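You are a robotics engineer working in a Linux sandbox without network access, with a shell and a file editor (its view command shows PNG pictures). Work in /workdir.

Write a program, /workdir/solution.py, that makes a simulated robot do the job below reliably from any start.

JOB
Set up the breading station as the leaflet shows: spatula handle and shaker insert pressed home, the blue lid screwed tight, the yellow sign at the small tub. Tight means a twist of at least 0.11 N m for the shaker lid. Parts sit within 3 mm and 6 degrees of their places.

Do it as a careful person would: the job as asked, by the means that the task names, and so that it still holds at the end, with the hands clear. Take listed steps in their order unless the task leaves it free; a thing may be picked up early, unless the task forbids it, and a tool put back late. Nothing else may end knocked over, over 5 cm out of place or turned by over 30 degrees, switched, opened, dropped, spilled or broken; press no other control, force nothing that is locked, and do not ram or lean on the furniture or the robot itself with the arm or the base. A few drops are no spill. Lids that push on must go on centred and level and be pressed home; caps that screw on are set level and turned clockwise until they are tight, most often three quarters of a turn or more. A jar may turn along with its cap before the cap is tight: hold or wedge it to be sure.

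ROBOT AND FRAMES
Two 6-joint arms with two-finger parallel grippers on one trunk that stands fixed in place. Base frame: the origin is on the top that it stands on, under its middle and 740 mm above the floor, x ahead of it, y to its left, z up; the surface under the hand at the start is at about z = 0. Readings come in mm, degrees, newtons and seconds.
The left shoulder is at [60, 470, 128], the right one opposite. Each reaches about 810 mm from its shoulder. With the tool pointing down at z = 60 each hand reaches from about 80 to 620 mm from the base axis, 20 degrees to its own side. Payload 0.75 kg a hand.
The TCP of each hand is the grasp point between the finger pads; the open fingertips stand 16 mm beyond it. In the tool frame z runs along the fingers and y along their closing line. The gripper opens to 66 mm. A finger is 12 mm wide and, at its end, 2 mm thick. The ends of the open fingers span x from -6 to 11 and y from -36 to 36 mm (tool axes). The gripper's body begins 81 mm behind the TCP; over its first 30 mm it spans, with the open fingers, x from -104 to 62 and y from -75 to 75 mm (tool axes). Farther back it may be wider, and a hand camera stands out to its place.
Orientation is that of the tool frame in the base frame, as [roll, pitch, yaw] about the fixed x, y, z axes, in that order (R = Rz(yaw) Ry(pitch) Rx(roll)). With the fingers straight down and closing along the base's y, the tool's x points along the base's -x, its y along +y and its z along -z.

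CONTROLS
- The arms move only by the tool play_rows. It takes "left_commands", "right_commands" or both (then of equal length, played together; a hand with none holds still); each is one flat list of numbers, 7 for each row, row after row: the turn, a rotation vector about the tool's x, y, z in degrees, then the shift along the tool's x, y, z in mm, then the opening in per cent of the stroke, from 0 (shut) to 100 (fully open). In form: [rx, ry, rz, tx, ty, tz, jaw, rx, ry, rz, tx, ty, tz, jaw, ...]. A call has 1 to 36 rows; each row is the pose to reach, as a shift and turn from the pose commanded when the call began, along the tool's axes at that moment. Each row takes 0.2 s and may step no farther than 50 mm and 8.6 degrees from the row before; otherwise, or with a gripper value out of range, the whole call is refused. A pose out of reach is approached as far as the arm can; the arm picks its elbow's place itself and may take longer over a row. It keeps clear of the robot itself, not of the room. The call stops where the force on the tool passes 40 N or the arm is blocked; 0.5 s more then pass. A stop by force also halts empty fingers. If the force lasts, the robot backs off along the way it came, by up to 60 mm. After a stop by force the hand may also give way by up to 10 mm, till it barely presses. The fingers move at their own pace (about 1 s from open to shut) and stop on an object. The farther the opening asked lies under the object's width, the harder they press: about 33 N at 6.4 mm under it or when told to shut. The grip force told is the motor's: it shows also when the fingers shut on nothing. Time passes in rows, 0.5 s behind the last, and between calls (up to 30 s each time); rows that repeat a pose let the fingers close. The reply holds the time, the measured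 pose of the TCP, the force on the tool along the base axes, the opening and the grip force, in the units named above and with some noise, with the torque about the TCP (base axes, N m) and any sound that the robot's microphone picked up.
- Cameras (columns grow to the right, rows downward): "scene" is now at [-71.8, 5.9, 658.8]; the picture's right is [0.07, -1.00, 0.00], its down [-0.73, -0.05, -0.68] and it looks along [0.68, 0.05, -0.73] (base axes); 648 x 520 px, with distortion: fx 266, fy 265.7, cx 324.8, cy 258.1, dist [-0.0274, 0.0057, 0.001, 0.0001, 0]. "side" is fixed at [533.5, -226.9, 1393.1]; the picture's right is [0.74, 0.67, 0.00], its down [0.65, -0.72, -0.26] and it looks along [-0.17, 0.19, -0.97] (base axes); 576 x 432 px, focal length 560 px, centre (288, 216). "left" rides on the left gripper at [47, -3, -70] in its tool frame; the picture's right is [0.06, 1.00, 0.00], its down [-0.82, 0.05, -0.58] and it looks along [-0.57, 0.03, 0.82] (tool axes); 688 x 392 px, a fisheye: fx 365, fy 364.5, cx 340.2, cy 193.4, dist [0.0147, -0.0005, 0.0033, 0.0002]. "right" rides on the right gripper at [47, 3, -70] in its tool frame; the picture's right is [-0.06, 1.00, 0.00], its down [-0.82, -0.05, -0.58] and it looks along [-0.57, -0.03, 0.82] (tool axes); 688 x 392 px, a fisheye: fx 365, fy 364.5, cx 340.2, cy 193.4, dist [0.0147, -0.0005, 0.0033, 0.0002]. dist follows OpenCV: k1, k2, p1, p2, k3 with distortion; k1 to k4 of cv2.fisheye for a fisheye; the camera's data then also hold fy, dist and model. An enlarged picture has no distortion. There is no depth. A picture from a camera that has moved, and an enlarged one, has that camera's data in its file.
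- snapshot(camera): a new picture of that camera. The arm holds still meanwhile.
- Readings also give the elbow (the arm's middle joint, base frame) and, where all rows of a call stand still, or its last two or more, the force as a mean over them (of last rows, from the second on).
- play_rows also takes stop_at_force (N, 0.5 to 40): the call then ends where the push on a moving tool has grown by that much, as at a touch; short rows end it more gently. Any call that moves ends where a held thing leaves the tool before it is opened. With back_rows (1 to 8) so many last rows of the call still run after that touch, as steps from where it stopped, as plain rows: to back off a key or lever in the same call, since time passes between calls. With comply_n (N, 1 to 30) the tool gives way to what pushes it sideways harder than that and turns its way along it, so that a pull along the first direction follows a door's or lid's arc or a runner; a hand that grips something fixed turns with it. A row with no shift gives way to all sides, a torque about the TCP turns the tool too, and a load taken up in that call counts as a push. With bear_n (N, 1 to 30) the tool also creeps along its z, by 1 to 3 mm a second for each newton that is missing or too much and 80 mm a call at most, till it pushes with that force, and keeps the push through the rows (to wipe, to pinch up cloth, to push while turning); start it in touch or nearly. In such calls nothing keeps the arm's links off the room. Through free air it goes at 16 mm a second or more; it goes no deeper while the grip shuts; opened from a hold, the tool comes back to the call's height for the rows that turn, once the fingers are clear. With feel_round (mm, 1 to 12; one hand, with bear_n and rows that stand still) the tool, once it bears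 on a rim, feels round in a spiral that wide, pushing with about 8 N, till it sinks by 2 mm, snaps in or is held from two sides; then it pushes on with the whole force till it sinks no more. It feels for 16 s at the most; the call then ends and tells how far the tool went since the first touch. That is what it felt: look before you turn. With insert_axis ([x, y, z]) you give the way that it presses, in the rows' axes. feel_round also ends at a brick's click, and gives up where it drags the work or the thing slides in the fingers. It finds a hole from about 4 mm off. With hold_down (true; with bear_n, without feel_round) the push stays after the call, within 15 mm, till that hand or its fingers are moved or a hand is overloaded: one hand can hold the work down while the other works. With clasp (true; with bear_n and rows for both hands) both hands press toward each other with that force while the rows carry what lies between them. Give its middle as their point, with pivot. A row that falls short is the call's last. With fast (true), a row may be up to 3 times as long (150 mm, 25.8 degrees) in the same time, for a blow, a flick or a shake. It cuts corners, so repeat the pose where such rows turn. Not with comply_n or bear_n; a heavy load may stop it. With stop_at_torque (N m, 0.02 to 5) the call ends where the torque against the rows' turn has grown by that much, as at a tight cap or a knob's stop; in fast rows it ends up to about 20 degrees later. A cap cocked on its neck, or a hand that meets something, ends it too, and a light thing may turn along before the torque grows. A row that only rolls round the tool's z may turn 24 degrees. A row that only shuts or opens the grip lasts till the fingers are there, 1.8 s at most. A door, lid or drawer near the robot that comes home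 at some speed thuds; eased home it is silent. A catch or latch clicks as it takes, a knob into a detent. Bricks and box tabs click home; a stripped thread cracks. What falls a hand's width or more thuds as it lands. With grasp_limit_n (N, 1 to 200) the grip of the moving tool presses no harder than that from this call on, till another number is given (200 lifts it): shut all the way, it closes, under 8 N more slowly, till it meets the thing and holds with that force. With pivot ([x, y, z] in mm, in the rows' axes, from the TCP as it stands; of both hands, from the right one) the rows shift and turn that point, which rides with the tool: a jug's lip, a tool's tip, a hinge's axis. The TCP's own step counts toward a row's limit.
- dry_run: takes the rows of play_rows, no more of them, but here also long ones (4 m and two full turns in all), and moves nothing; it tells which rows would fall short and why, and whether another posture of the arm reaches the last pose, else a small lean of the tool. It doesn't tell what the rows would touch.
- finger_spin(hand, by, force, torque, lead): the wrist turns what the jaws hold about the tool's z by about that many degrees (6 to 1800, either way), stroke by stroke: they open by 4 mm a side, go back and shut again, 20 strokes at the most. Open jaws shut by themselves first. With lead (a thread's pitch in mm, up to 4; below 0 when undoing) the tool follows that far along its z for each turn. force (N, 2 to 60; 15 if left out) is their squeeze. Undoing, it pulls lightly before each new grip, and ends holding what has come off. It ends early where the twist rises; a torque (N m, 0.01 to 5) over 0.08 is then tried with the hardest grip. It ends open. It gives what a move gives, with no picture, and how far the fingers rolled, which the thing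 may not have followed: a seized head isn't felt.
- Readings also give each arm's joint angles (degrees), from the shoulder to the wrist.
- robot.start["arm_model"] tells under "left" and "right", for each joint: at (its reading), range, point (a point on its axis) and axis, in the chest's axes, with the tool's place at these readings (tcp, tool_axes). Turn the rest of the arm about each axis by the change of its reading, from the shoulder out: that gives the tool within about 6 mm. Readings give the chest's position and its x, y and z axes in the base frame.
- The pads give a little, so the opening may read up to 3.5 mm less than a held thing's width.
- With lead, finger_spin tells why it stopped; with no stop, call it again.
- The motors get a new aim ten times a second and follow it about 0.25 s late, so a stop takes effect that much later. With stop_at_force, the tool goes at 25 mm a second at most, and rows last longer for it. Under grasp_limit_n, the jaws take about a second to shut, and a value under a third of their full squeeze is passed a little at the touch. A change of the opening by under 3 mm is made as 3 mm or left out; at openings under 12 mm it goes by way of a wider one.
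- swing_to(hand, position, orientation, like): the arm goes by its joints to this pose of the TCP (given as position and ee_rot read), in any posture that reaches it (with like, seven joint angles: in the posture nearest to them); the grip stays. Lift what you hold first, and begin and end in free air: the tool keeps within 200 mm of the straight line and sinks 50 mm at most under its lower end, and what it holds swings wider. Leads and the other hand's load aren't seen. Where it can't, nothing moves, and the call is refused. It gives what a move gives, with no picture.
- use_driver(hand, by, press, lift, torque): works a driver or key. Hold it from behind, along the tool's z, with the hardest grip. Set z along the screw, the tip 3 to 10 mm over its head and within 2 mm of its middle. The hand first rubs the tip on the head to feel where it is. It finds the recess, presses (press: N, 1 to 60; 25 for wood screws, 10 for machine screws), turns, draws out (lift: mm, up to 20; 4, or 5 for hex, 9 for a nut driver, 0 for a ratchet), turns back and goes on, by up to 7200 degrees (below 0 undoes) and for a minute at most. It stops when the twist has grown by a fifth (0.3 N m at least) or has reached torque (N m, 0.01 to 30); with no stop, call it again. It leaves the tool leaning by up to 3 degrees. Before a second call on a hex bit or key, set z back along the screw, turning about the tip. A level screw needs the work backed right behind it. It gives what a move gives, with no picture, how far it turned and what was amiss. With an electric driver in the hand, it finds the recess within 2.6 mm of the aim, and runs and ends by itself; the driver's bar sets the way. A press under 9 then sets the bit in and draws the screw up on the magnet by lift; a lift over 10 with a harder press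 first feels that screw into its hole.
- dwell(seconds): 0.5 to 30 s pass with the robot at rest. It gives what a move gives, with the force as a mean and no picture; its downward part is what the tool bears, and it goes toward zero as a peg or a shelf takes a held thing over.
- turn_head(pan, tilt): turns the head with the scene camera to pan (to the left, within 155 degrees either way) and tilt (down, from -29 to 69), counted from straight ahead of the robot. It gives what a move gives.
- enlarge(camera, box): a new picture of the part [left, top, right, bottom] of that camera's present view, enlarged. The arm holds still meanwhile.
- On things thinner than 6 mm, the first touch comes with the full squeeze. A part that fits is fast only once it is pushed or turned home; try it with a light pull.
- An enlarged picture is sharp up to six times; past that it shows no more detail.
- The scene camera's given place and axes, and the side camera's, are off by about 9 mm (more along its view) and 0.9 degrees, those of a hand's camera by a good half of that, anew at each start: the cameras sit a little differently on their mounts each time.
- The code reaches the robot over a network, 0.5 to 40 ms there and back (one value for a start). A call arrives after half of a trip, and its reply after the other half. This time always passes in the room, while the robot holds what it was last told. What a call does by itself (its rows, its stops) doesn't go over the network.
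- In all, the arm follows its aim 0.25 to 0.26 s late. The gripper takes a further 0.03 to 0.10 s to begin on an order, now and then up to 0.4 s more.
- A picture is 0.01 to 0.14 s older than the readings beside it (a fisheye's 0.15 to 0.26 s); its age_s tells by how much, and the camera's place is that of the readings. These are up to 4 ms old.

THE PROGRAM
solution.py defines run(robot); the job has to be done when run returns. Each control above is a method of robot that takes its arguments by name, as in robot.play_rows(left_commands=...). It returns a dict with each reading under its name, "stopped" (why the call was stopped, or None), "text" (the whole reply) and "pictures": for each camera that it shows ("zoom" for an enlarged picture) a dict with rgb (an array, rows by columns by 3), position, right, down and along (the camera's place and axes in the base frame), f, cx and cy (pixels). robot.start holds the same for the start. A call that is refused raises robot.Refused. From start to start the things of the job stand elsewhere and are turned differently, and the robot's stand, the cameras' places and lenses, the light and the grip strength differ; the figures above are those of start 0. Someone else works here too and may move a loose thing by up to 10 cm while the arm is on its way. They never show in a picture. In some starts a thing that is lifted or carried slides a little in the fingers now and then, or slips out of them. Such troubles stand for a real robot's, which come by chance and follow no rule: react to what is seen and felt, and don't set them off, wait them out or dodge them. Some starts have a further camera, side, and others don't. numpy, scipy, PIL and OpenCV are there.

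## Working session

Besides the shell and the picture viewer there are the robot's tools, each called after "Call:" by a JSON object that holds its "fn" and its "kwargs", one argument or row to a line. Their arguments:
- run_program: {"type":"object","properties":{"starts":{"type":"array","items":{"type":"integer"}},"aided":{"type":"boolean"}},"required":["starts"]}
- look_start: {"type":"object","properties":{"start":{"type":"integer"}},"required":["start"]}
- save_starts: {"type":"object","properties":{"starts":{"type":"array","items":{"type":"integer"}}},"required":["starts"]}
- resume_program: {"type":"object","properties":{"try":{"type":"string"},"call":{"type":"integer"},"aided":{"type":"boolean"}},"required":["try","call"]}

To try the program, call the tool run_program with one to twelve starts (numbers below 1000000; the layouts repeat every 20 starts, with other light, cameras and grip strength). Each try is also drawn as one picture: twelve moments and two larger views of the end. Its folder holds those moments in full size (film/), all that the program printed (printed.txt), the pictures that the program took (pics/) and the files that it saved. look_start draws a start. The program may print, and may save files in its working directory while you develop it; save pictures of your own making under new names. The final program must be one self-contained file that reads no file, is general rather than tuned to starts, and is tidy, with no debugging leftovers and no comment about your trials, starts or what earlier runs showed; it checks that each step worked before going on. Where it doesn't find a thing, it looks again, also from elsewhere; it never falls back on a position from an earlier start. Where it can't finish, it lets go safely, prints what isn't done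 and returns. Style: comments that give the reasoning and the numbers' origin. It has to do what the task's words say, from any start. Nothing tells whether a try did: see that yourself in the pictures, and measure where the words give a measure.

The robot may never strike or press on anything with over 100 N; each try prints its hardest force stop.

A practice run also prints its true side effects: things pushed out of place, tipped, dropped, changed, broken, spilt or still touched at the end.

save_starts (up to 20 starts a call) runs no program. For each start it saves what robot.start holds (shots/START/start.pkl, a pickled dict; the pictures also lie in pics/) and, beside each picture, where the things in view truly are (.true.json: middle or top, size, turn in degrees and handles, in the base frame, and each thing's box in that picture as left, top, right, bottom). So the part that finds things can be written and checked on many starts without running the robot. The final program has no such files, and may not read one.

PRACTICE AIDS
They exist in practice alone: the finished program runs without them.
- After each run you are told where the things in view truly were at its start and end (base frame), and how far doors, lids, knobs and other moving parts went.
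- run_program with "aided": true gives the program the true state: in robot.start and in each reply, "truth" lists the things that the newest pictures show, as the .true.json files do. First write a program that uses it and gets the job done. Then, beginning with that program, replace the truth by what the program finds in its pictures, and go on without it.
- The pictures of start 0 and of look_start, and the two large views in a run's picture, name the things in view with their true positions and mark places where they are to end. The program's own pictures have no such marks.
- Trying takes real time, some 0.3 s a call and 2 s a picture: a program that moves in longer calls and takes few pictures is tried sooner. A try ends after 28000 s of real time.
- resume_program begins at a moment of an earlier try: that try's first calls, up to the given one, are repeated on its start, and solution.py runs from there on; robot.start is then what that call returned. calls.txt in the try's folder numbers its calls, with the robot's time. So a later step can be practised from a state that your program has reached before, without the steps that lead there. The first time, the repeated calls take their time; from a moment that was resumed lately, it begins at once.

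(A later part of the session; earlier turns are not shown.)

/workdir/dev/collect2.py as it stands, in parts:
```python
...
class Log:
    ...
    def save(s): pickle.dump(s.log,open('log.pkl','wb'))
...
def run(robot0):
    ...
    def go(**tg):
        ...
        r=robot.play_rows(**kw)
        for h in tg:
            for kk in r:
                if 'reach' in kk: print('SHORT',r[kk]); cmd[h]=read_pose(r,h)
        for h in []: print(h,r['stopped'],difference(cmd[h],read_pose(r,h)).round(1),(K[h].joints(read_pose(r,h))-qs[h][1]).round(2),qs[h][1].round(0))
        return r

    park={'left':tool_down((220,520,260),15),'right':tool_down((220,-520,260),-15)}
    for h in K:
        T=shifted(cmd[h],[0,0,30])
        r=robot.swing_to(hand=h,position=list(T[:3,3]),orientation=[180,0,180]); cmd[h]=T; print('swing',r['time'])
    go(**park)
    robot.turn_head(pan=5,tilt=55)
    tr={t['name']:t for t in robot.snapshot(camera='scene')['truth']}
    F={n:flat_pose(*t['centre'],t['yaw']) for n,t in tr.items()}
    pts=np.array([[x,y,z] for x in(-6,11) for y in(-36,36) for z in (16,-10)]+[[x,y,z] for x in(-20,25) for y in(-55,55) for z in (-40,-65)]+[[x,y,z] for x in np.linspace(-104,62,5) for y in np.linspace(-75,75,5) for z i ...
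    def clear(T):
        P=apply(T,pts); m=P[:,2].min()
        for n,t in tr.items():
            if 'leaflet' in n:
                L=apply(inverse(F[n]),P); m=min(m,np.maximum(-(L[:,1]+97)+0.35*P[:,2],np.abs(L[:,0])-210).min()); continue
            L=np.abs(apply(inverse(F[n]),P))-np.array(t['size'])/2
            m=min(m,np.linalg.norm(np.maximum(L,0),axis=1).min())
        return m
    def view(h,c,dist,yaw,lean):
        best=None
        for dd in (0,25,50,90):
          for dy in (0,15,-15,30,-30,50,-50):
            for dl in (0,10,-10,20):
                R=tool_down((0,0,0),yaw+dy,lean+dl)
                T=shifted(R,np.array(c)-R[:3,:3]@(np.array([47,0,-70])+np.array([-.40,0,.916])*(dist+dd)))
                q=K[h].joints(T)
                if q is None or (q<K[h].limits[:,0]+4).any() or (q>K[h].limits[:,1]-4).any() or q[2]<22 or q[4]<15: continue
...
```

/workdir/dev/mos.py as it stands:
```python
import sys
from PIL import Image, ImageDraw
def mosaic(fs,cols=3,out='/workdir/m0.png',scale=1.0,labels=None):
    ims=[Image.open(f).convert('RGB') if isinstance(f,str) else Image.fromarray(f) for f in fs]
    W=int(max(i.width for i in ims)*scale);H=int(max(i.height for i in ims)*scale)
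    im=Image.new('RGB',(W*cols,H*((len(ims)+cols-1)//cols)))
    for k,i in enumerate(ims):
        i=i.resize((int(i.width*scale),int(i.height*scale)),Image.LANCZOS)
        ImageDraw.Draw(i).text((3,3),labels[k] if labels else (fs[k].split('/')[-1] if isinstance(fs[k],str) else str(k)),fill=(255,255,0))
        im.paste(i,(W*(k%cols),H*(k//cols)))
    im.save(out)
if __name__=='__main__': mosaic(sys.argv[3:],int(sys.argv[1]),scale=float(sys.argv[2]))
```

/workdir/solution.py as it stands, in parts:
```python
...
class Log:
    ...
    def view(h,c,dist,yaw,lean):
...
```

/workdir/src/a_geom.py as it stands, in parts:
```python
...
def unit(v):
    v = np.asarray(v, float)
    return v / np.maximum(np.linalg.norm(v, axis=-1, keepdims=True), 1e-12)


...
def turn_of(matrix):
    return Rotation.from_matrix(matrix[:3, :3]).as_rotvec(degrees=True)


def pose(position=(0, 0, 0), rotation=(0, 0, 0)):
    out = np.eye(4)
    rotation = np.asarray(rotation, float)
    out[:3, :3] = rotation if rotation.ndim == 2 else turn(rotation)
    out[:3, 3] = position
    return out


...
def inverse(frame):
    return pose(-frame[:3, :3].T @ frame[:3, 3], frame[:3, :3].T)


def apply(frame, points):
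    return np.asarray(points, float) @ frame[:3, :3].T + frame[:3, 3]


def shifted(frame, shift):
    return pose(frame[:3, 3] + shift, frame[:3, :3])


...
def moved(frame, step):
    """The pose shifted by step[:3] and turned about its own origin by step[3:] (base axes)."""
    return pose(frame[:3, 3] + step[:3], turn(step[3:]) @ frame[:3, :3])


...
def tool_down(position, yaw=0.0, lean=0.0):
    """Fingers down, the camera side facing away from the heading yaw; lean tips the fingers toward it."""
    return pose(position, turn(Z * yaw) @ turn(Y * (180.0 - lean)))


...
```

View /workdir/m0.png

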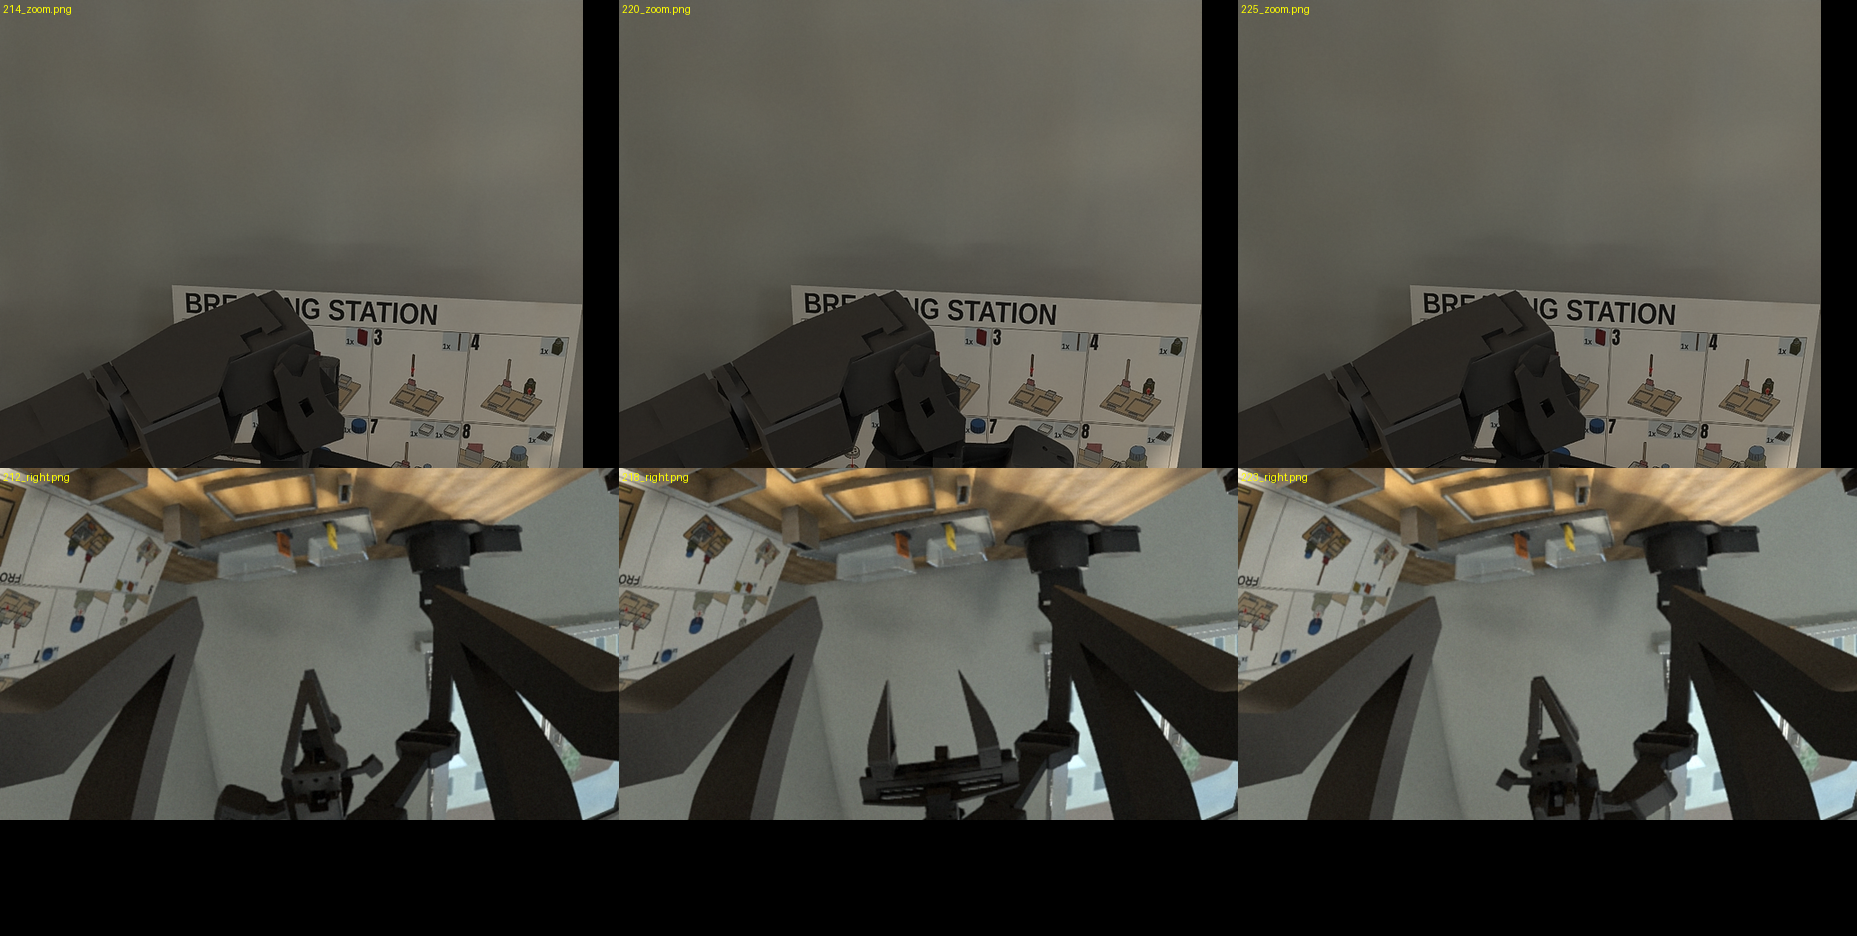

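```bash
cd /workdir
cat > src/b_shapes.py <<'E'


# ---------------------------------------------------------------------------------------------
# Shapes: faces (to tell what hides what) and edges (to lay over the pictures).
# ---------------------------------------------------------------------------------------------

def rect(width, depth, z, x=0.0, y=0.0, corner=0.0):
    """A level rectangle's outline, counter-clockwise; corner rounds it."""
    signs = np.array([[1, 1], [-1, 1], [-1, -1], [1, -1]])
    arcs = np.radians(np.arange(4)[:, None] * 90 + (np.linspace(0, 90, 5) if corner else np.zeros(1)))
    flat = signs[:, None] * [width / 2 - corner, depth / 2 - corner] + corner * np.stack([np.cos(arcs), np.sin(arcs)], -1)
    flat = flat.reshape(-1, 2) + [x, y]
    return np.c_[flat, np.full(len(flat), z)]


def circle(radius, z, x=0.0, y=0.0, sides=40):
    angle = np.arange(sides) * 2 * np.pi / sides
    return np.c_[x + radius * np.cos(angle), y + radius * np.sin(angle), np.full(sides, z)]


class Shape:
    """Skins stretched over outlines. Each edge knows its two faces' normals and two weights: how far
    to trust it as an outline against what lies behind, and as a crease between two faces in view."""

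    def __init__(self):
        self.faces = np.zeros((0, 4, 3))
        self.edges = np.zeros((0, 2, 3))
        self.normals = np.zeros((0, 2, 3))
        self.trust = np.zeros((0, 2))

    def skin(self, rings, trust=None, sides=None, solid=True):
        """rings run up the outside, over the top and down the inside; trust has a pair for each ring,
        sides one for each band between two rings."""
        rings = np.array(rings, float)
        count = rings.shape[1]
        trust = [(0, 0)] * len(rings) if trust is None else trust
        sides = [(0, 0)] * (len(rings) - 1) if sides is None else sides
        ahead = np.roll(rings, -1, axis=1)
        quads = np.stack([rings[:-1], ahead[:-1], ahead[1:], rings[1:]], axis=2)
        normal = unit(np.cross(quads[:, :, 2] - quads[:, :, 0], quads[:, :, 3] - quads[:, :, 1]))
        capped = np.concatenate([np.tile(-Z, (1, count, 1)), normal, np.tile(Z, (1, count, 1))])
        for k, pair in enumerate(trust):
            self.lines(rings[k], ahead[k], capped[k], capped[k + 1], pair)
        for k, pair in enumerate(sides):
            self.lines(rings[k], rings[k + 1], np.roll(normal[k], 1, axis=0), normal[k], pair)
        if solid:
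            caps = [np.stack([np.tile(r.mean(0), (count // 2, 1)), r[::2], r[1::2], np.roll(r, -2, axis=0)[::2]], 1)
                    for r in (rings[0][::-1], rings[-1])]
            self.faces = np.concatenate([self.faces, quads.reshape(-1, 4, 3)] + caps)
        return self

    def lines(self, starts, ends, first, second, pair):
        if max(pair) > 0:
            self.edges = np.concatenate([self.edges, np.stack([starts, ends], 1)])
            both = np.stack([np.broadcast_to(n, np.shape(starts)) for n in (first, second)], 1)
            self.normals = np.concatenate([self.normals, both])
            self.trust = np.concatenate([self.trust, np.tile(pair, (len(starts), 1))])
        return self

    def box(self, low, high):
        size, middle = np.subtract(high, low), np.add(high, low) / 2
        return self.skin([rect(*size[:2], z, *middle[:2]) for z in (low[2], high[2])])


SHARP, FAINT, OUTLINE, UNSEEN = (1.0, 1.0), (1.0, 0.4), (1.0, 0.0), (0.0, 0.0)
E
cat > dev/models_p.py <<'E'
DIM=dict(bt=10,
 sp_x=-85.,sp_y=83.,sp_w=58.,sp_d=20.,sp_z=54., sh_x=74.,sh_y=83.,sh_w=60.,sh_z=38.,
 sm_x=-82.5,sm_y=-18.5,sm_w=107.,fr_z=18., lg_x=74.,lg_y=-18.5,lg_w=132.,
 s1_x=-82.5,s2_x=74.,s_y=-103.5,s_w=59.,s_d=14.,s_z=25., wall=4.,swall=4.,fwall=4.,ch=2.,
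 tr_w=240.,tr_d=330.,tr_z=12.,tr_c=12.,
 hs_x=62.,hs_y=-21.,hs_w=58.,hs_d=20.,hs_z=39., ha_x=70.,ha_y=102.,ha_w=24.,ha_d=16.,ha_z=44.,
 ss_x=75.5,ss_y1=-100.,ss_y2=-20.,ss_w=60.,ss_d=15.,ss_z=16.,
 h_d=10.,h_sw=14.6,h_sd=6.6,h_z=55.,h_w=48.,h_h=75.,
 j_w=50.,j_z=60.,j_w2=38.,j_z2=72.,j_r1=20.,j_z3=81.,j_c=1.5,j_r2=16.5,j_r3=14.5,j_h=91.,
 i_r=19.5,i_h=11.,i_hr=3.,i_hp=10.,l_r=24.5,l_h=25.,
 f_w=112.,f_z=8.,f_i=102.,f_r1=5.,f_r2=11.,f_z1=38.,f_z2=41.,f_z3=55.,f_r3=8.5,
 t1_b=97.,t1_w=105.,t1_c=12.,t1_f=85.,t2_b=122.,t2_w=130.,t2_c=12.,t2_f=110.,t_wall=2.5,t_fz=2.5,t_bz=2.,t_fc=8.)
def shapes(D):
    g=type('D',(),D)
    def holder(s,x,y,w,d,z0,z,wall,foot=UNSEEN,side=UNSEEN,throat=SHARP,top=SHARP):
        i=2*wall; c=g.ch
        s.skin([rect(w,d,z0,x,y),rect(w,d,z,x,y),rect(w-i+2*c,d-i+2*c,z,x,y),rect(w-i,d-i,z-c,x,y),rect(w-i,d-i,z0,x,y)],
               [foot,top,(throat[0],0),throat,UNSEEN],[side,UNSEEN,UNSEEN,UNSEEN])
    S={}
    s=S['board']=Shape().skin([rect(310,230,0),rect(310,230,g.bt)])
    holder(s,g.sp_x,g.sp_y,g.sp_w,g.sp_d,g.bt,g.sp_z,g.wall)
    holder(s,g.sh_x,g.sh_y,g.sh_w,g.sh_w,g.bt,g.sh_z,g.wall)
    holder(s,g.sm_x,g.sm_y,g.sm_w,g.sm_w,g.bt,g.fr_z,g.fwall)
    holder(s,g.lg_x,g.lg_y,g.lg_w,g.lg_w,g.bt,g.fr_z,g.fwall)
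    for x in (g.s1_x,g.s2_x): holder(s,x,g.s_y,g.s_w,g.s_d,g.bt,g.s_z,g.swall)
    def tray(): return Shape().skin([rect(g.tr_w-4,g.tr_d-4,g.tr_z-4,corner=g.tr_c),rect(g.tr_w,g.tr_d,g.tr_z,corner=g.tr_c),rect(g.tr_w-4,g.tr_d-4,g.tr_z+2,corner=g.tr_c)],[(0,0),(.5,.5),(0,0)],solid=False)
    s=S['utensil tray']=tray()
    holder(s,g.hs_x,g.hs_y,g.hs_w,g.hs_d,4,g.hs_z,g.wall,OUTLINE,OUTLINE,UNSEEN,FAINT)
    holder(s,g.ha_x,g.ha_y,g.ha_w,g.ha_d,4,g.ha_z,g.wall,OUTLINE,OUTLINE,UNSEEN,FAINT)
    s=S['tub tray']=tray()
    for y in (g.ss_y1,g.ss_y2): holder(s,g.ss_x,y,g.ss_w,g.ss_d,4,g.ss_z,g.wall,OUTLINE,OUTLINE,UNSEEN,FAINT)
    s=S['head']=Shape().skin([rect(g.h_w,g.h_d,0),rect(g.h_w,g.h_d,g.h_z)],[OUTLINE,UNSEEN],[FAINT])
    q=np.array([[g.h_w/2,g.h_d/2],[g.h_sw/2,g.h_d/2],[g.h_sw/2,6]]); q=np.r_[q,q[::-1]*[-1,1]]; q=np.r_[q,-q]
    s.skin([np.c_[q,np.full(12,z)] for z in (g.h_z,g.h_h)],[UNSEEN,FAINT],[OUTLINE])
    r=rect(g.h_sw,g.h_sd,g.h_h); s.lines(r,np.roll(r,-1,0),Z,Z,SHARP)
    S['handle']=Shape().skin([rect(14,6,0),rect(14,6,170)],[OUTLINE,FAINT],[OUTLINE])
    s=S['shaker']=Shape().skin([rect(g.j_w,g.j_w,0,corner=2),rect(g.j_w,g.j_w,g.j_z,corner=2),rect(g.j_w2,g.j_w2,g.j_z2,corner=2)],[OUTLINE,OUTLINE,OUTLINE],[OUTLINE,OUTLINE])
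    s.skin([circle(*p) for p in [(g.j_r1,g.j_z2),(g.j_r1,g.j_z3-g.j_c),(g.j_r1-g.j_c,g.j_z3),(g.j_r2,g.j_z3),(g.j_r2,g.j_h-g.j_c),(g.j_r3,g.j_h)]],[OUTLINE,FAINT,UNSEEN,UNSEEN,FAINT,SHARP],[OUTLINE,OUTLINE,UNSEEN,OUTLINE,OUTLINE])
    S['insert']=Shape().skin([circle(g.i_r,0),circle(g.i_r,g.i_h)],[OUTLINE,SHARP],[OUTLINE])
    r=circle(g.i_hr,g.i_h,sides=12); S['insert'].lines(r,np.roll(r,-1,0),Z,Z,SHARP)
    S['lid']=Shape().skin([circle(g.l_r,0),circle(g.l_r,g.l_h)],[OUTLINE,FAINT],[OUTLINE])
    s=S['sifter']=Shape().skin([rect(g.f_w,g.f_w,0),rect(g.f_w,g.f_w,g.f_z)],[(.5,0),SHARP],[OUTLINE])
    r=rect(g.f_i,g.f_i,g.f_z); s.lines(r,np.roll(r,-1,0),Z,Z,(.5,.5))
    s.skin([circle(*p,sides=24) for p in [(g.f_r1,g.f_z),(g.f_r1,g.f_z1),(g.f_r3,g.f_z1),(g.f_r2,g.f_z2),(g.f_r2,g.f_z3),(g.f_r3,58)]],[UNSEEN,UNSEEN,OUTLINE,OUTLINE,OUTLINE,OUTLINE],[OUTLINE,UNSEEN,OUTLINE,OUTLINE,OUTLINE])
    for n,b,w,c,f,h in [('small tub',g.t1_b,g.t1_w,g.t1_c,g.t1_f,44),('large tub',g.t2_b,g.t2_w,g.t2_c,g.t2_f,50)]:
        i=w-2*g.t_wall
        S[n]=Shape().skin([rect(b,b,g.t_bz,corner=c),rect(w,w,h,corner=c),rect(i,i,h,corner=c-g.t_wall),rect(f,f,g.t_fz,corner=g.t_fc)],[OUTLINE,FAINT,OUTLINE,(.5,.5)],[OUTLINE,UNSEEN,UNSEEN],solid=False)
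    for n in ('yellow sign','orange sign'): S[n]=Shape().skin([rect(50,5,0),rect(50,5,42)],[OUTLINE,FAINT],[OUTLINE])
    return S
TRUE={'breading board':'board','small breading tub':'small tub','mayo sign':'yellow sign','large breading tub':'large tub','crumbs sign':'orange sign','crumb sifter':'sifter','spatula head':'head','herb shaker':'shaker','spatula handle':'handle','shaker insert':'insert','shaker lid':'lid','utensil tray':'utensil tray','tub tray':'tub tray'}
E
cat > src/d_vision.py <<'E'


# ---------------------------------------------------------------------------------------------
# Vision: a shape's edges are laid over a picture and moved till they lie on the picture's edges.
# ---------------------------------------------------------------------------------------------

class Picture:
    BINS = 8  # directions in which edges are told apart

    def __init__(self, data):
        self.stated = pose(data["position"], Rotation.from_matrix(np.c_[data["right"], data["down"], data["along"]]).as_matrix())
        self.focal = np.array([data["f"], data.get("fy", data["f"])])
        self.centre = np.array([data["cx"], data["cy"]]) - 0.5  # array indices count from a pixel's middle
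        self.model, self.dist = data.get("model"), data.get("dist")
        self.size = np.array(data["rgb"].shape[1::-1])
        # Logarithms make an edge equally strong in light and in shade; the offset keeps the grain of dark parts down.
        red, green, blue = cv2.split(np.log(cv2.GaussianBlur(data["rgb"].astype(np.float32), (0, 0), 0.9) + 25))
        self.colour = cv2.merge([(red + green + blue) / 3, 1.2 * (red - green), 1.2 * ((red + green) / 2 - blue)])
        self.slopes = [cv2.Sobel(self.colour, cv2.CV_32F, *order, scale=0.125) for order in ((1, 0), (0, 1))]
        self.grain = max(float(np.median(np.linalg.norm(self.slopes[0][::3, ::3], axis=2))), 0.002)
        self.maps = {}

    def project(self, points):
        """Pixels of points given in the camera's axes."""
        x, y, z = points[..., 0], points[..., 1], points[..., 2]
        if self.model == "fisheye":
            radius = np.sqrt(x * x + y * y) + 1e-9
            angle = np.arctan2(radius, z)
            square = np.minimum(angle * angle, 2.0)
            k = [float(v) for v in self.dist]
            scale = angle * (1 + square * (k[0] + square * (k[1] + square * (k[2] + square * k[3])))) / radius
            x, y = x * scale, y * scale
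        else:
            z = np.maximum(z, 1.0)
            x, y = x / z, y / z
            if self.model == "radial":
                k1, k2, p1, p2 = (float(v) for v in self.dist[:4])
                square = x * x + y * y
                scale = 1 + square * (k1 + square * k2)
                x, y = (x * scale + 2 * p1 * x * y + p2 * (square + 2 * x * x),
                        y * scale + 2 * p2 * x * y + p1 * (square + 2 * y * y))
        return np.stack([x * float(self.focal[0]) + float(self.centre[0]), y * float(self.focal[1]) + float(self.centre[1])], -1)

    def inside(self, pixels, margin=3):
        return ((pixels >= margin) & (pixels <= self.size - 1 - margin)).all(-1)

    def likeness(self, strength):
        """0 to 1: how far a colour slope stands out of the grain."""
        return strength ** 2 / (strength ** 2 + (3 * self.grain + 0.004) ** 2)

    def edge_map(self, cell):
        """For each direction, how much of an edge lies within about one cell (a power of two, in pixels)."""
        if cell not in self.maps:
            if cell == 1:
                dx, dy = self.slopes
                xx, xy, yy = (cv2.transform(a * b, np.ones((1, 3), np.float32)) for a, b in ((dx, dx), (dx, dy), (dy, dy)))
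                layers = []
                for k in range(self.BINS):
                    angle = 2 * np.pi * k / self.BINS
                    lead = (xx - yy) * float(np.cos(angle)) + xy * float(2 * np.sin(angle))
                    aligned = np.maximum(lead, 0) / (xx + yy + 1e-9)
                    layers.append((self.likeness(np.sqrt(xx + yy)) * aligned ** 3 * 255).astype(np.uint8))
                peaks = np.array([cv2.blur(layer, (2, 2)) if False else layer for layer in layers])
            else:
                self.edge_map(cell // 2)
                finer = self.maps[cell // 2][0]
                finer = np.pad(finer, ((0, 0), (0, finer.shape[1] % 2), (0, finer.shape[2] % 2)))
                peaks = np.maximum(np.maximum(finer[:, ::2, ::2], finer[:, 1::2, ::2]),
                                   np.maximum(finer[:, ::2, 1::2], finer[:, 1::2, 1::2]))
            soft = np.array([cv2.GaussianBlur(layer, (3, 3), 0.7) for layer in peaks])
            # The border stands for all that lies outside the picture: neither for nor against a match.
            self.maps[cell] = peaks, np.pad(soft, ((0, 0), (1, 1), (1, 1)), constant_values=int(soft.mean()) + 25)
        return self.maps[cell][1]

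    def sample(self, image, pixels):
        pixels = pixels.astype(np.float32)
        return cv2.remap(image, pixels[..., 0], pixels[..., 1], cv2.INTER_LINEAR, borderMode=cv2.BORDER_REPLICATE)

    def nearest_edges(self, pixels, normals, reach):
        """For each pixel, the offset along its normal of the best edge within reach, and that edge's likeness."""
        steps = np.arange(-np.ceil(reach) - 1, np.ceil(reach) + 1.1, 0.5)
        line = pixels[:, None] + steps[:, None] * normals[:, None]
        along = normals[:, None, ::-1] * [1, -1]
        dx, dy = (sum(self.sample(slope, line + k * along) for k in (-2, 0, 2)) / 3 for slope in self.slopes)
        across = np.linalg.norm(dx * normals[:, None, :1] + dy * normals[:, None, 1:], axis=2)
        sideways = np.linalg.norm(dx * along[..., :1] + dy * along[..., 1:], axis=2)
        middle, before, after = across[:, 1:-1], across[:, :-2], across[:, 2:]
        peak = (middle >= before) & (middle > after) & (sideways[:, 1:-1] < 0.7 * middle)
        merit = peak * self.likeness(middle) * middle ** 0.4 * np.exp(-(steps[1:-1] / reach) ** 2 * 1.5)
        rows, best = np.arange(len(pixels)), merit.argmax(1)
        a, b, c = before[rows, best], middle[rows, best], after[rows, best]
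        offsets = steps[1:-1][best] + 0.25 * np.clip((c - a) / np.maximum(2 * b - a - c, 1e-9), -1, 1)
        return offsets, peak[rows, best] * self.likeness(b)


def hidden(points, faces):
    """Which points (camera axes) lie behind one of the faces."""
    rays = unit(points).astype(np.float32)
    normal = unit(np.cross(faces[:, 2] - faces[:, 0], faces[:, 3] - faces[:, 1]))
    height = np.einsum("ij,ij->i", normal, faces[:, 0])
    # Only faces turned to the camera and near the points' line of sight can matter.
    sight = unit(rays.mean(0))
    middles = unit(faces.mean(1))
    spans = np.arccos(np.clip(np.einsum("ijk,ik->ij", unit(faces), middles).min(1), -1, 1))
    near = np.arccos(np.clip(middles @ sight, -1, 1)) < spans + np.arccos(np.clip((rays @ sight).min(), -1, 1))
    keep = near & (height < 0)
    faces, normal, height = faces[keep], normal[keep].astype(np.float32), height[keep].astype(np.float32)
    # The point is brought 0.8 mm nearer, so that the faces it lies on do not hide it.
    behind = (points - 0.8 * rays).astype(np.float32) @ normal.T < height
    for k in range(4):
        behind &= rays @ np.cross(faces[:, k], faces[:, (k + 1) % 4]).T.astype(np.float32) <= 0
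    return behind.any(1)


class Outline:
    """Points on those edges of a shape that a camera sees; poses are the shape's in the camera's axes."""

    def __init__(self, picture, shape, place, screens, count=260, margin=3):
        self.picture = picture
        ends = apply(place, shape.edges)
        facing = np.einsum("ijk,ik->ij", shape.normals @ place[:3, :3].T, unit(ends.mean(1))) < 0
        trust = np.where(facing.all(1), shape.trust[:, 1], shape.trust[:, 0]) * facing.any(1)
        # Candidates lie evenly along the edges, about a millimetre apart; they are thinned out in the picture.
        length = np.linalg.norm(ends[:, 1] - ends[:, 0], axis=1) * (trust > 0)
        run = np.cumsum(length)
        marks = (np.arange(1200) + 0.5) * run[-1] / 1200
        edge = np.minimum(np.searchsorted(run, marks), len(run) - 1)
        share = 1 - (run[edge] - marks) / np.maximum(length[edge], 1e-9)
        way = shape.edges[edge, 1] - shape.edges[edge, 0]
        self.points, self.ways, self.trust = shape.edges[edge, 0] + way * share[:, None], unit(way), trust[edge]
        self.edge, self.share = edge, share
        local = apply(place, self.points)
        pixels = picture.project(local)
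        extent = np.linalg.norm(picture.project(apply(place, self.points + self.ways * 0.1)) - pixels, axis=1) * run[-1] / 120
        extent *= picture.inside(pixels, margin) & (local[:, 2] > 15)
        self.keep(self.spread(extent, 2 * count))
        self.whole = self.trust.sum()
        if len(self.points):
            faces = np.concatenate([apply(place, shape.faces), screens])
            self.keep(np.flatnonzero(~hidden(apply(place, self.points), faces)))
        self.keep(self.spread(np.full(len(self.points), 3.0), count))

    @staticmethod
    def spread(extent, count):
        """Indices of at most count points, at least 3 pixels apart."""
        run = np.cumsum(extent)
        if not len(run) or run[-1] < 3:
            return np.zeros(0, int)
        return np.unique(np.searchsorted(run, np.arange(1.5, run[-1], max(3.0, run[-1] / count))))

    def keep(self, index):
        for name in ("points", "ways", "trust", "edge", "share"):
            setattr(self, name, getattr(self, name)[index])

    def lay(self, place):
        """Pixels, their normals, and how far each moves along its normal per mm and degree of the shape."""
        local = apply(place, self.points)
        pixels = self.picture.project(local)
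        slope = np.stack([self.picture.project(local + axis * 0.01) - pixels for axis in np.eye(3)], -1) * 100
        way = unit(np.einsum("ijk,ik->ij", slope, self.ways @ place[:3, :3].T))
        normals = way[:, ::-1] * [1, -1]
        pull = np.einsum("ij,ijk->ik", normals, slope)
        return pixels, normals, np.c_[pull, np.radians(np.cross(local - place[:3, 3], pull))]

    def scores(self, place, steps, cell):
        """How well the outline lies on the picture's edges after each of many steps."""
        layers = self.picture.edge_map(cell)
        _, rows, columns = layers.shape
        both = (np.r_[self.points, self.points + self.ways] @ place[:3, :3].T).astype(np.float32)
        count, out = len(self.points), []
        for part in np.array_split(steps, len(steps) // 400 + 1):
            turns = Rotation.from_rotvec(part[:, 3:], degrees=True).as_matrix().astype(np.float32)
            pixels = self.picture.project(both @ turns.transpose(0, 2, 1) + (place[:3, 3] + part[:, None, :3]).astype(np.float32))
            way, pixels = pixels[:, count:] - pixels[:, :count], (pixels[:, :count] + 0.5) / cell + 1
            layer = np.rint(np.arctan2(way[..., 0], -way[..., 1]) * (Picture.BINS / np.pi)).astype(np.int32) % Picture.BINS
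            column = np.clip(pixels[..., 0], 0, columns - 1).astype(np.int32)
            row = np.clip(pixels[..., 1], 0, rows - 1).astype(np.int32)
            out.append(layers.take((layer * rows + row) * columns + column) @ self.trust.astype(np.float32))
        return np.concatenate(out) / (255 * self.trust.sum())


def root_of(covariance):
    values, vectors = np.linalg.eigh(covariance)
    return vectors * np.sqrt(np.maximum(values, 1e-10))


def search(picture, shape, place, covariance, screens, effort=6000, keep=4):
    """Steps from the expected pose at which the shape may lie, best first, each with its score.
    The ways in which the pose is uncertain are tried from coarse to fine."""
    outline = Outline(picture, shape, place, screens, count=130, margin=-20)
    if len(outline.points) < 12:
        return []
    root = root_of(covariance)
    moves = outline.lay(place)[2] @ root
    _, spread, axes = np.linalg.svd(moves / np.sqrt(len(moves)), full_matrices=False)
    spread = np.maximum(spread, 1e-3)  # pixels per standard deviation
    root = root @ axes.T
    cell = 1
    while cell < 16 and np.prod(np.maximum(5 * spread / cell, 1)) > effort:
        cell *= 2
    random = np.random.default_rng(0)
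    count = int(np.clip(1.5 * np.prod(np.maximum(5 * spread / cell, 1)), 150, 5 * effort))
    tries = random.uniform(-1, 1, (count, 6)) * np.where(spread > cell / 4, 3.0, 0.0)
    tries[0] = 0

    def best(tries, cell, number):
        score = outline.scores(place, tries @ root.T, cell) - 0.004 * (tries ** 2).sum(1)
        order, chosen = np.argsort(-score)[:600], []
        while len(order) and len(chosen) < number:
            chosen.append(order[0])
            order = order[np.linalg.norm((tries[order] - tries[order[0]]) * spread, axis=1) > cell + 0.5]
        return tries[chosen], score[chosen]

    tries, score = best(tries, cell, 30)
    for cell in [c for c in (16, 8, 4, 2, 1) if c <= cell] + [1]:
        jitter = random.normal(size=(len(tries), 50, 6)) * np.minimum(0.6 * cell / spread, 0.8)
        jitter[:, 0] = 0
        tries, score = best((tries[:, None] + jitter).reshape(-1, 6), cell, 10 + cell)
    return [(root @ t, s) for t, s in zip(tries[:keep], score[:keep]) if s > score[0] - 0.12]


class Match:
    """A shape drawn onto a picture's edges from a first guess (Gauss-Newton, held by the prior)."""

    def __init__(self, picture, shape, place, covariance, screens, step):
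        prior = np.linalg.inv(covariance + 1e-8 * np.eye(6))
        self.step, self.quality, self.merit, self.count = step, 0.0, -1.0, 0
        for reaches in ((4.0, 3.0), (2.5, 2.0, 2.0)):
            outline = Outline(picture, shape, moved(place, self.step), screens)
            if len(outline.points) < 12:
                return
            for reach in reaches:
                pixels, normals, moves = outline.lay(moved(place, self.step))
                offsets, likeness = picture.nearest_edges(pixels, normals, reach)
                # An edge is good to 0.4 pixel, the shapes to 0.15 mm; neighbours err alike, so all count as 40 at most.
                scatter = np.hypot(0.4, 0.15 * np.linalg.norm(moves[:, :3], axis=1))
                change = np.zeros(6)
                for _ in range(4):
                    agree = 1 / (1 + ((offsets - moves @ change) / np.maximum(scatter, reach / 3)) ** 2) ** 2
                    weight = outline.trust * likeness * agree / scatter ** 2 * min(0.4, 40 / len(moves))
                    self.information = (moves.T * weight) @ moves
                    pull = (moves.T * weight) @ offsets
                    change = np.linalg.solve(self.information + prior, pull - prior @ self.step)
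                self.evidence = pull + self.information @ self.step
                self.step = self.step + change
        self.outline, self.offsets, self.weight = outline, offsets - moves @ change, weight
        fits = likeness * np.exp(-0.5 * (self.offsets / (scatter + 0.5)) ** 2)
        self.count = len(moves)
        self.quality = float(fits @ outline.trust / outline.trust.sum())
        self.surprise = float(self.step @ prior @ self.step)
        self.merit = self.quality - 0.004 * self.surprise


def match(picture, shape, place, covariance, screens, effort=6000):
    """The best match of a shape near its expected pose, or None if too little of it is in view."""
    found = [Match(picture, shape, place, covariance, screens, step)
             for step, _ in search(picture, shape, place, covariance, screens, effort)]
    best = max(found, key=lambda m: m.merit, default=None)
    return best if best is not None and best.merit > -1 else None
E
sed -i 's/                peaks = np.array(\[cv2.blur(layer, (2, 2)) if False else layer for layer in layers\])/                peaks = np.array(layers)/' src/d_vision.py
python3 - <<'E'
import pickle,numpy as np
exec(open('/workdir/src/a_geom.py').read())
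L=pickle.load(open('/workdir/runs/006_start2/log.pkl','rb'))
k=0
for n,kw,r in L:
    if 'left_position' in r: last=r
    if n=='snapshot' and kw['camera']=='right':
        T=pose(last['right_position'],Rotation.from_euler('xyz',last['right_ee_rot'],degrees=True).as_matrix())
        p=r['pictures']['right']; C=pose(p['position'],np.c_[p['right'],p['down'],p['along']]); M=inverse(T)@C
        k+=1
        if k<9: print(M[:3,3].round(2),turn_of(M).round(2),p['age_s'])
print([ (k,v) for k,v in L[12][2]['pictures'].get('zoom',{}).items() if k!='rgb'], L[12][:2])
E
```

```text
[ 48.04   2.56 -71.62] [-26.89 -28.52  90.33] 0.175
[ 47.36   3.58 -71.38] [-26.83 -28.59  90.3 ] 0.204
[ 47.55   2.53 -71.44] [-26.89 -28.56  90.35] 0.192
[ 48.2    2.69 -71.23] [-26.9  -28.5   90.31] 0.185
[ 46.9    2.15 -71.62] [-26.79 -28.61  90.34] 0.192
[ 47.54   3.37 -71.51] [-26.85 -28.58  90.32] 0.178
[ 48.08   2.75 -71.54] [-26.88 -28.57  90.33] 0.182
[ 47.29   2.39 -71.8 ] [-26.84 -28.6   90.29] 0.187
[] ('play_rows', {'right_commands': [-1.1515593741649404, 1.260368076447017, -7.87256739150794, -2.457827357960525, -3.208711053246873, 0.9604310038835138, 100.0, -2.577316784071901, 2.2291609862210136, -15.739327404551426, -5.071384524268552, -6.565389372130426, 1.8299448095689002, 100.0, -4.2302410711094325, 2.8656996504337138, -23.59744782809009, -7.836231826574178, -10.095925314059173, 2.6076625385204864, 100.0, -6.058552643859251, 3.13469420646596, -31.444168222416813, -10.745265881978966, -13.826368199692809, 3.2925589765739858, 100.0, -8.006121578763114, 3.0066789530516047, -39.276745333597155, -13.788670260896595, -17.782690368133103, 3.883454766555161, 100.0, -10.012894349138575, 2.4584363403504463, -47.092395698617466, -16.953886061563097, -21.9905444661473, 4.379011376579342, 100.0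, -12.015349079743398, 1.4734083955152468, -54.88823388087203, -20.225603140317745, -26.475015661710074, 4.7777289743604285, 100.0, -13.946978769430748, 0.04209444495483972, -62.66120458632664, -23.585772602138277, -31.26037054994879, 5.0779473147318015, 100.0, -15.738801565422058, -1.8375653661644715, -70.40800663810974, -27.01364100774755, -36.36980458526227, 5.277849723113377, 100.0, -17.31989694073482, -4.15982043735945, -78.12500641312289, -30.48580659893055, -41.82518992621914, 5.375470232051697, 100.0, -17.31989694073482, -4.15982043735945, -78.12500641312289, -30.48580659893055, -41.82518992621914, 5.375470232051697, 100.0, -17.31989694073482, -4.15982043735945, -78.12500641312289, -30.48580659893055, -41.82518992621914, 5.375470232051697, 100.0, -17.31989694073482, -4.15982043735945, -78.12500641312289, -30.48580659893055, -41.82518992621914, 5.375470232051697, 100.0]})
```

```bash
cd /workdir; python3 - <<'E'
s=open('dev/collect2.py').read()
head=s[:s.index("    park={")]
open('dev/collect3.py','w').write(head+'''
    for h in K:
        T=shifted(cmd[h],[0,0,10])
        r=robot.swing_to(hand=h,position=list(T[:3,3]),orientation=[180,0,180]); cmd[h]=T
    go(left=tool_down((330,200,230),0),right=tool_down((310,-200,240),45,30))
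    for yaw,lean,jl in [(0,0,100),(-45,0,100),(-90,0,100),(-135,0,100),(-180,0,100)]:
        jaw['left']=jl
        go(left=tool_down((330,100,220),yaw,lean),right=tool_down((330,-70,200),90,62))
        robot.dwell(seconds=0.5)
        robot.snapshot(camera='right'); robot.enlarge(camera='right',box=[230,130,490,390])
        robot.enlarge(camera='scene',box=[250,90,400,240])
    go(left=tool_down((330,150,220),-120,40),right=tool_down((330,-200,200),90,40))
    for j in (100,50,0):
        robot.play_rows(left_commands=[0,0,0,0,0,0,j]*2,right_commands=[0,0,0,0,0,0,j]*2)
        for h in K: robot.snapshot(camera=h); robot.enlarge(camera=h,box=[190,60,490,360])
    robot.save()
''')
E
cat src/a_geom.py dev/collect3.py > solution.py
```

```text
(no output)
```

Call:
{"fn": "run_program", "kwargs": {
  "starts": [5]
}}

```text
start 5: the program ran to its end; ended at 31 s after 44 calls; force stops 0; side effects: none; picture: runs/007_start5/film.png
truly, at the start (base frame, mm): breading board middle [373.0, 67.0, 27.0], turned -90.0 degrees; small breading tub middle [284.0, 448.0, 26.0], turned -82.0 degrees; mayo sign middle [290.0, 328.0, 25.0], turned -82.0 degrees; large breading tub middle [448.0, 461.0, 29.0], turned -82.0 degrees; crumbs sign middle [369.0, 339.0, 25.0], turned -82.0 degrees; crumb sifter middle [441.0, -196.0, 33.0], turned -83.0 degrees; spatula head middle [350.0, -316.0, 42.0], turned -83.0 degrees; herb shaker middle [319.0, -192.0, 50.0], turned -83.0 degrees; spatula handle middle [473.0, -308.0, 89.0], turned -83.0 degrees; shaker insert middle [237.0, -207.0, 10.0], turned -83.0 degrees; shaker lid middle [256.0, -306.0, 17.0], turned -83.0 degrees; utensil tray middle [362.0, -251.0, 22.0], turned -83.0 degrees; breading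 station leaflet middle [623.0, 67.0, 133.0], turned -90.0 degrees; tub tray middle [379.0, 416.0, 7.0], turned -82.0 degrees
truly, at the end (base frame, mm): breading board middle [373.0, 67.0, 27.0], turned -90.0 degrees; small breading tub middle [284.0, 448.0, 26.0], turned -82.0 degrees; mayo sign middle [290.0, 328.0, 25.0], turned -82.0 degrees; large breading tub middle [448.0, 461.0, 29.0], turned -82.0 degrees; crumbs sign middle [369.0, 339.0, 25.0], turned -82.0 degrees; crumb sifter middle [441.0, -196.0, 33.0], turned -83.0 degrees; spatula head middle [350.0, -316.0, 42.0], turned -83.0 degrees; herb shaker middle [319.0, -192.0, 50.0], turned -83.0 degrees; spatula handle middle [473.0, -308.0, 89.0], turned -83.0 degrees; shaker insert middle [237.0, -207.0, 10.0], turned -83.0 degrees; shaker lid middle [256.0, -306.0, 17.0], turned -83.0 degrees; utensil tray middle [362.0, -251.0, 22.0], turned -83.0 degrees; breading station leaflet middle [623.0, 67.0, 133.0], turned -90.0 degrees; tub tray middle [379.0, 416.0, 7.0], turned -82.0 degrees
```

```bash
cd /workdir; python3 - <<'E'
import glob,sys,cv2,numpy as np
sys.path.insert(0,'/workdir/dev')
from mos import *
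fs=sorted(glob.glob('/workdir/runs/007_start5/pics/*_zoom.png'))
ims=[(255*(np.array(Image.open(fs[k]).convert('RGB'))/255.)**0.6).astype(np.uint8) for k in [0,4,8,10,12,14]]
mosaic(ims,3,'/workdir/m0.png',1.0)
E
```

```text
(no output)
```

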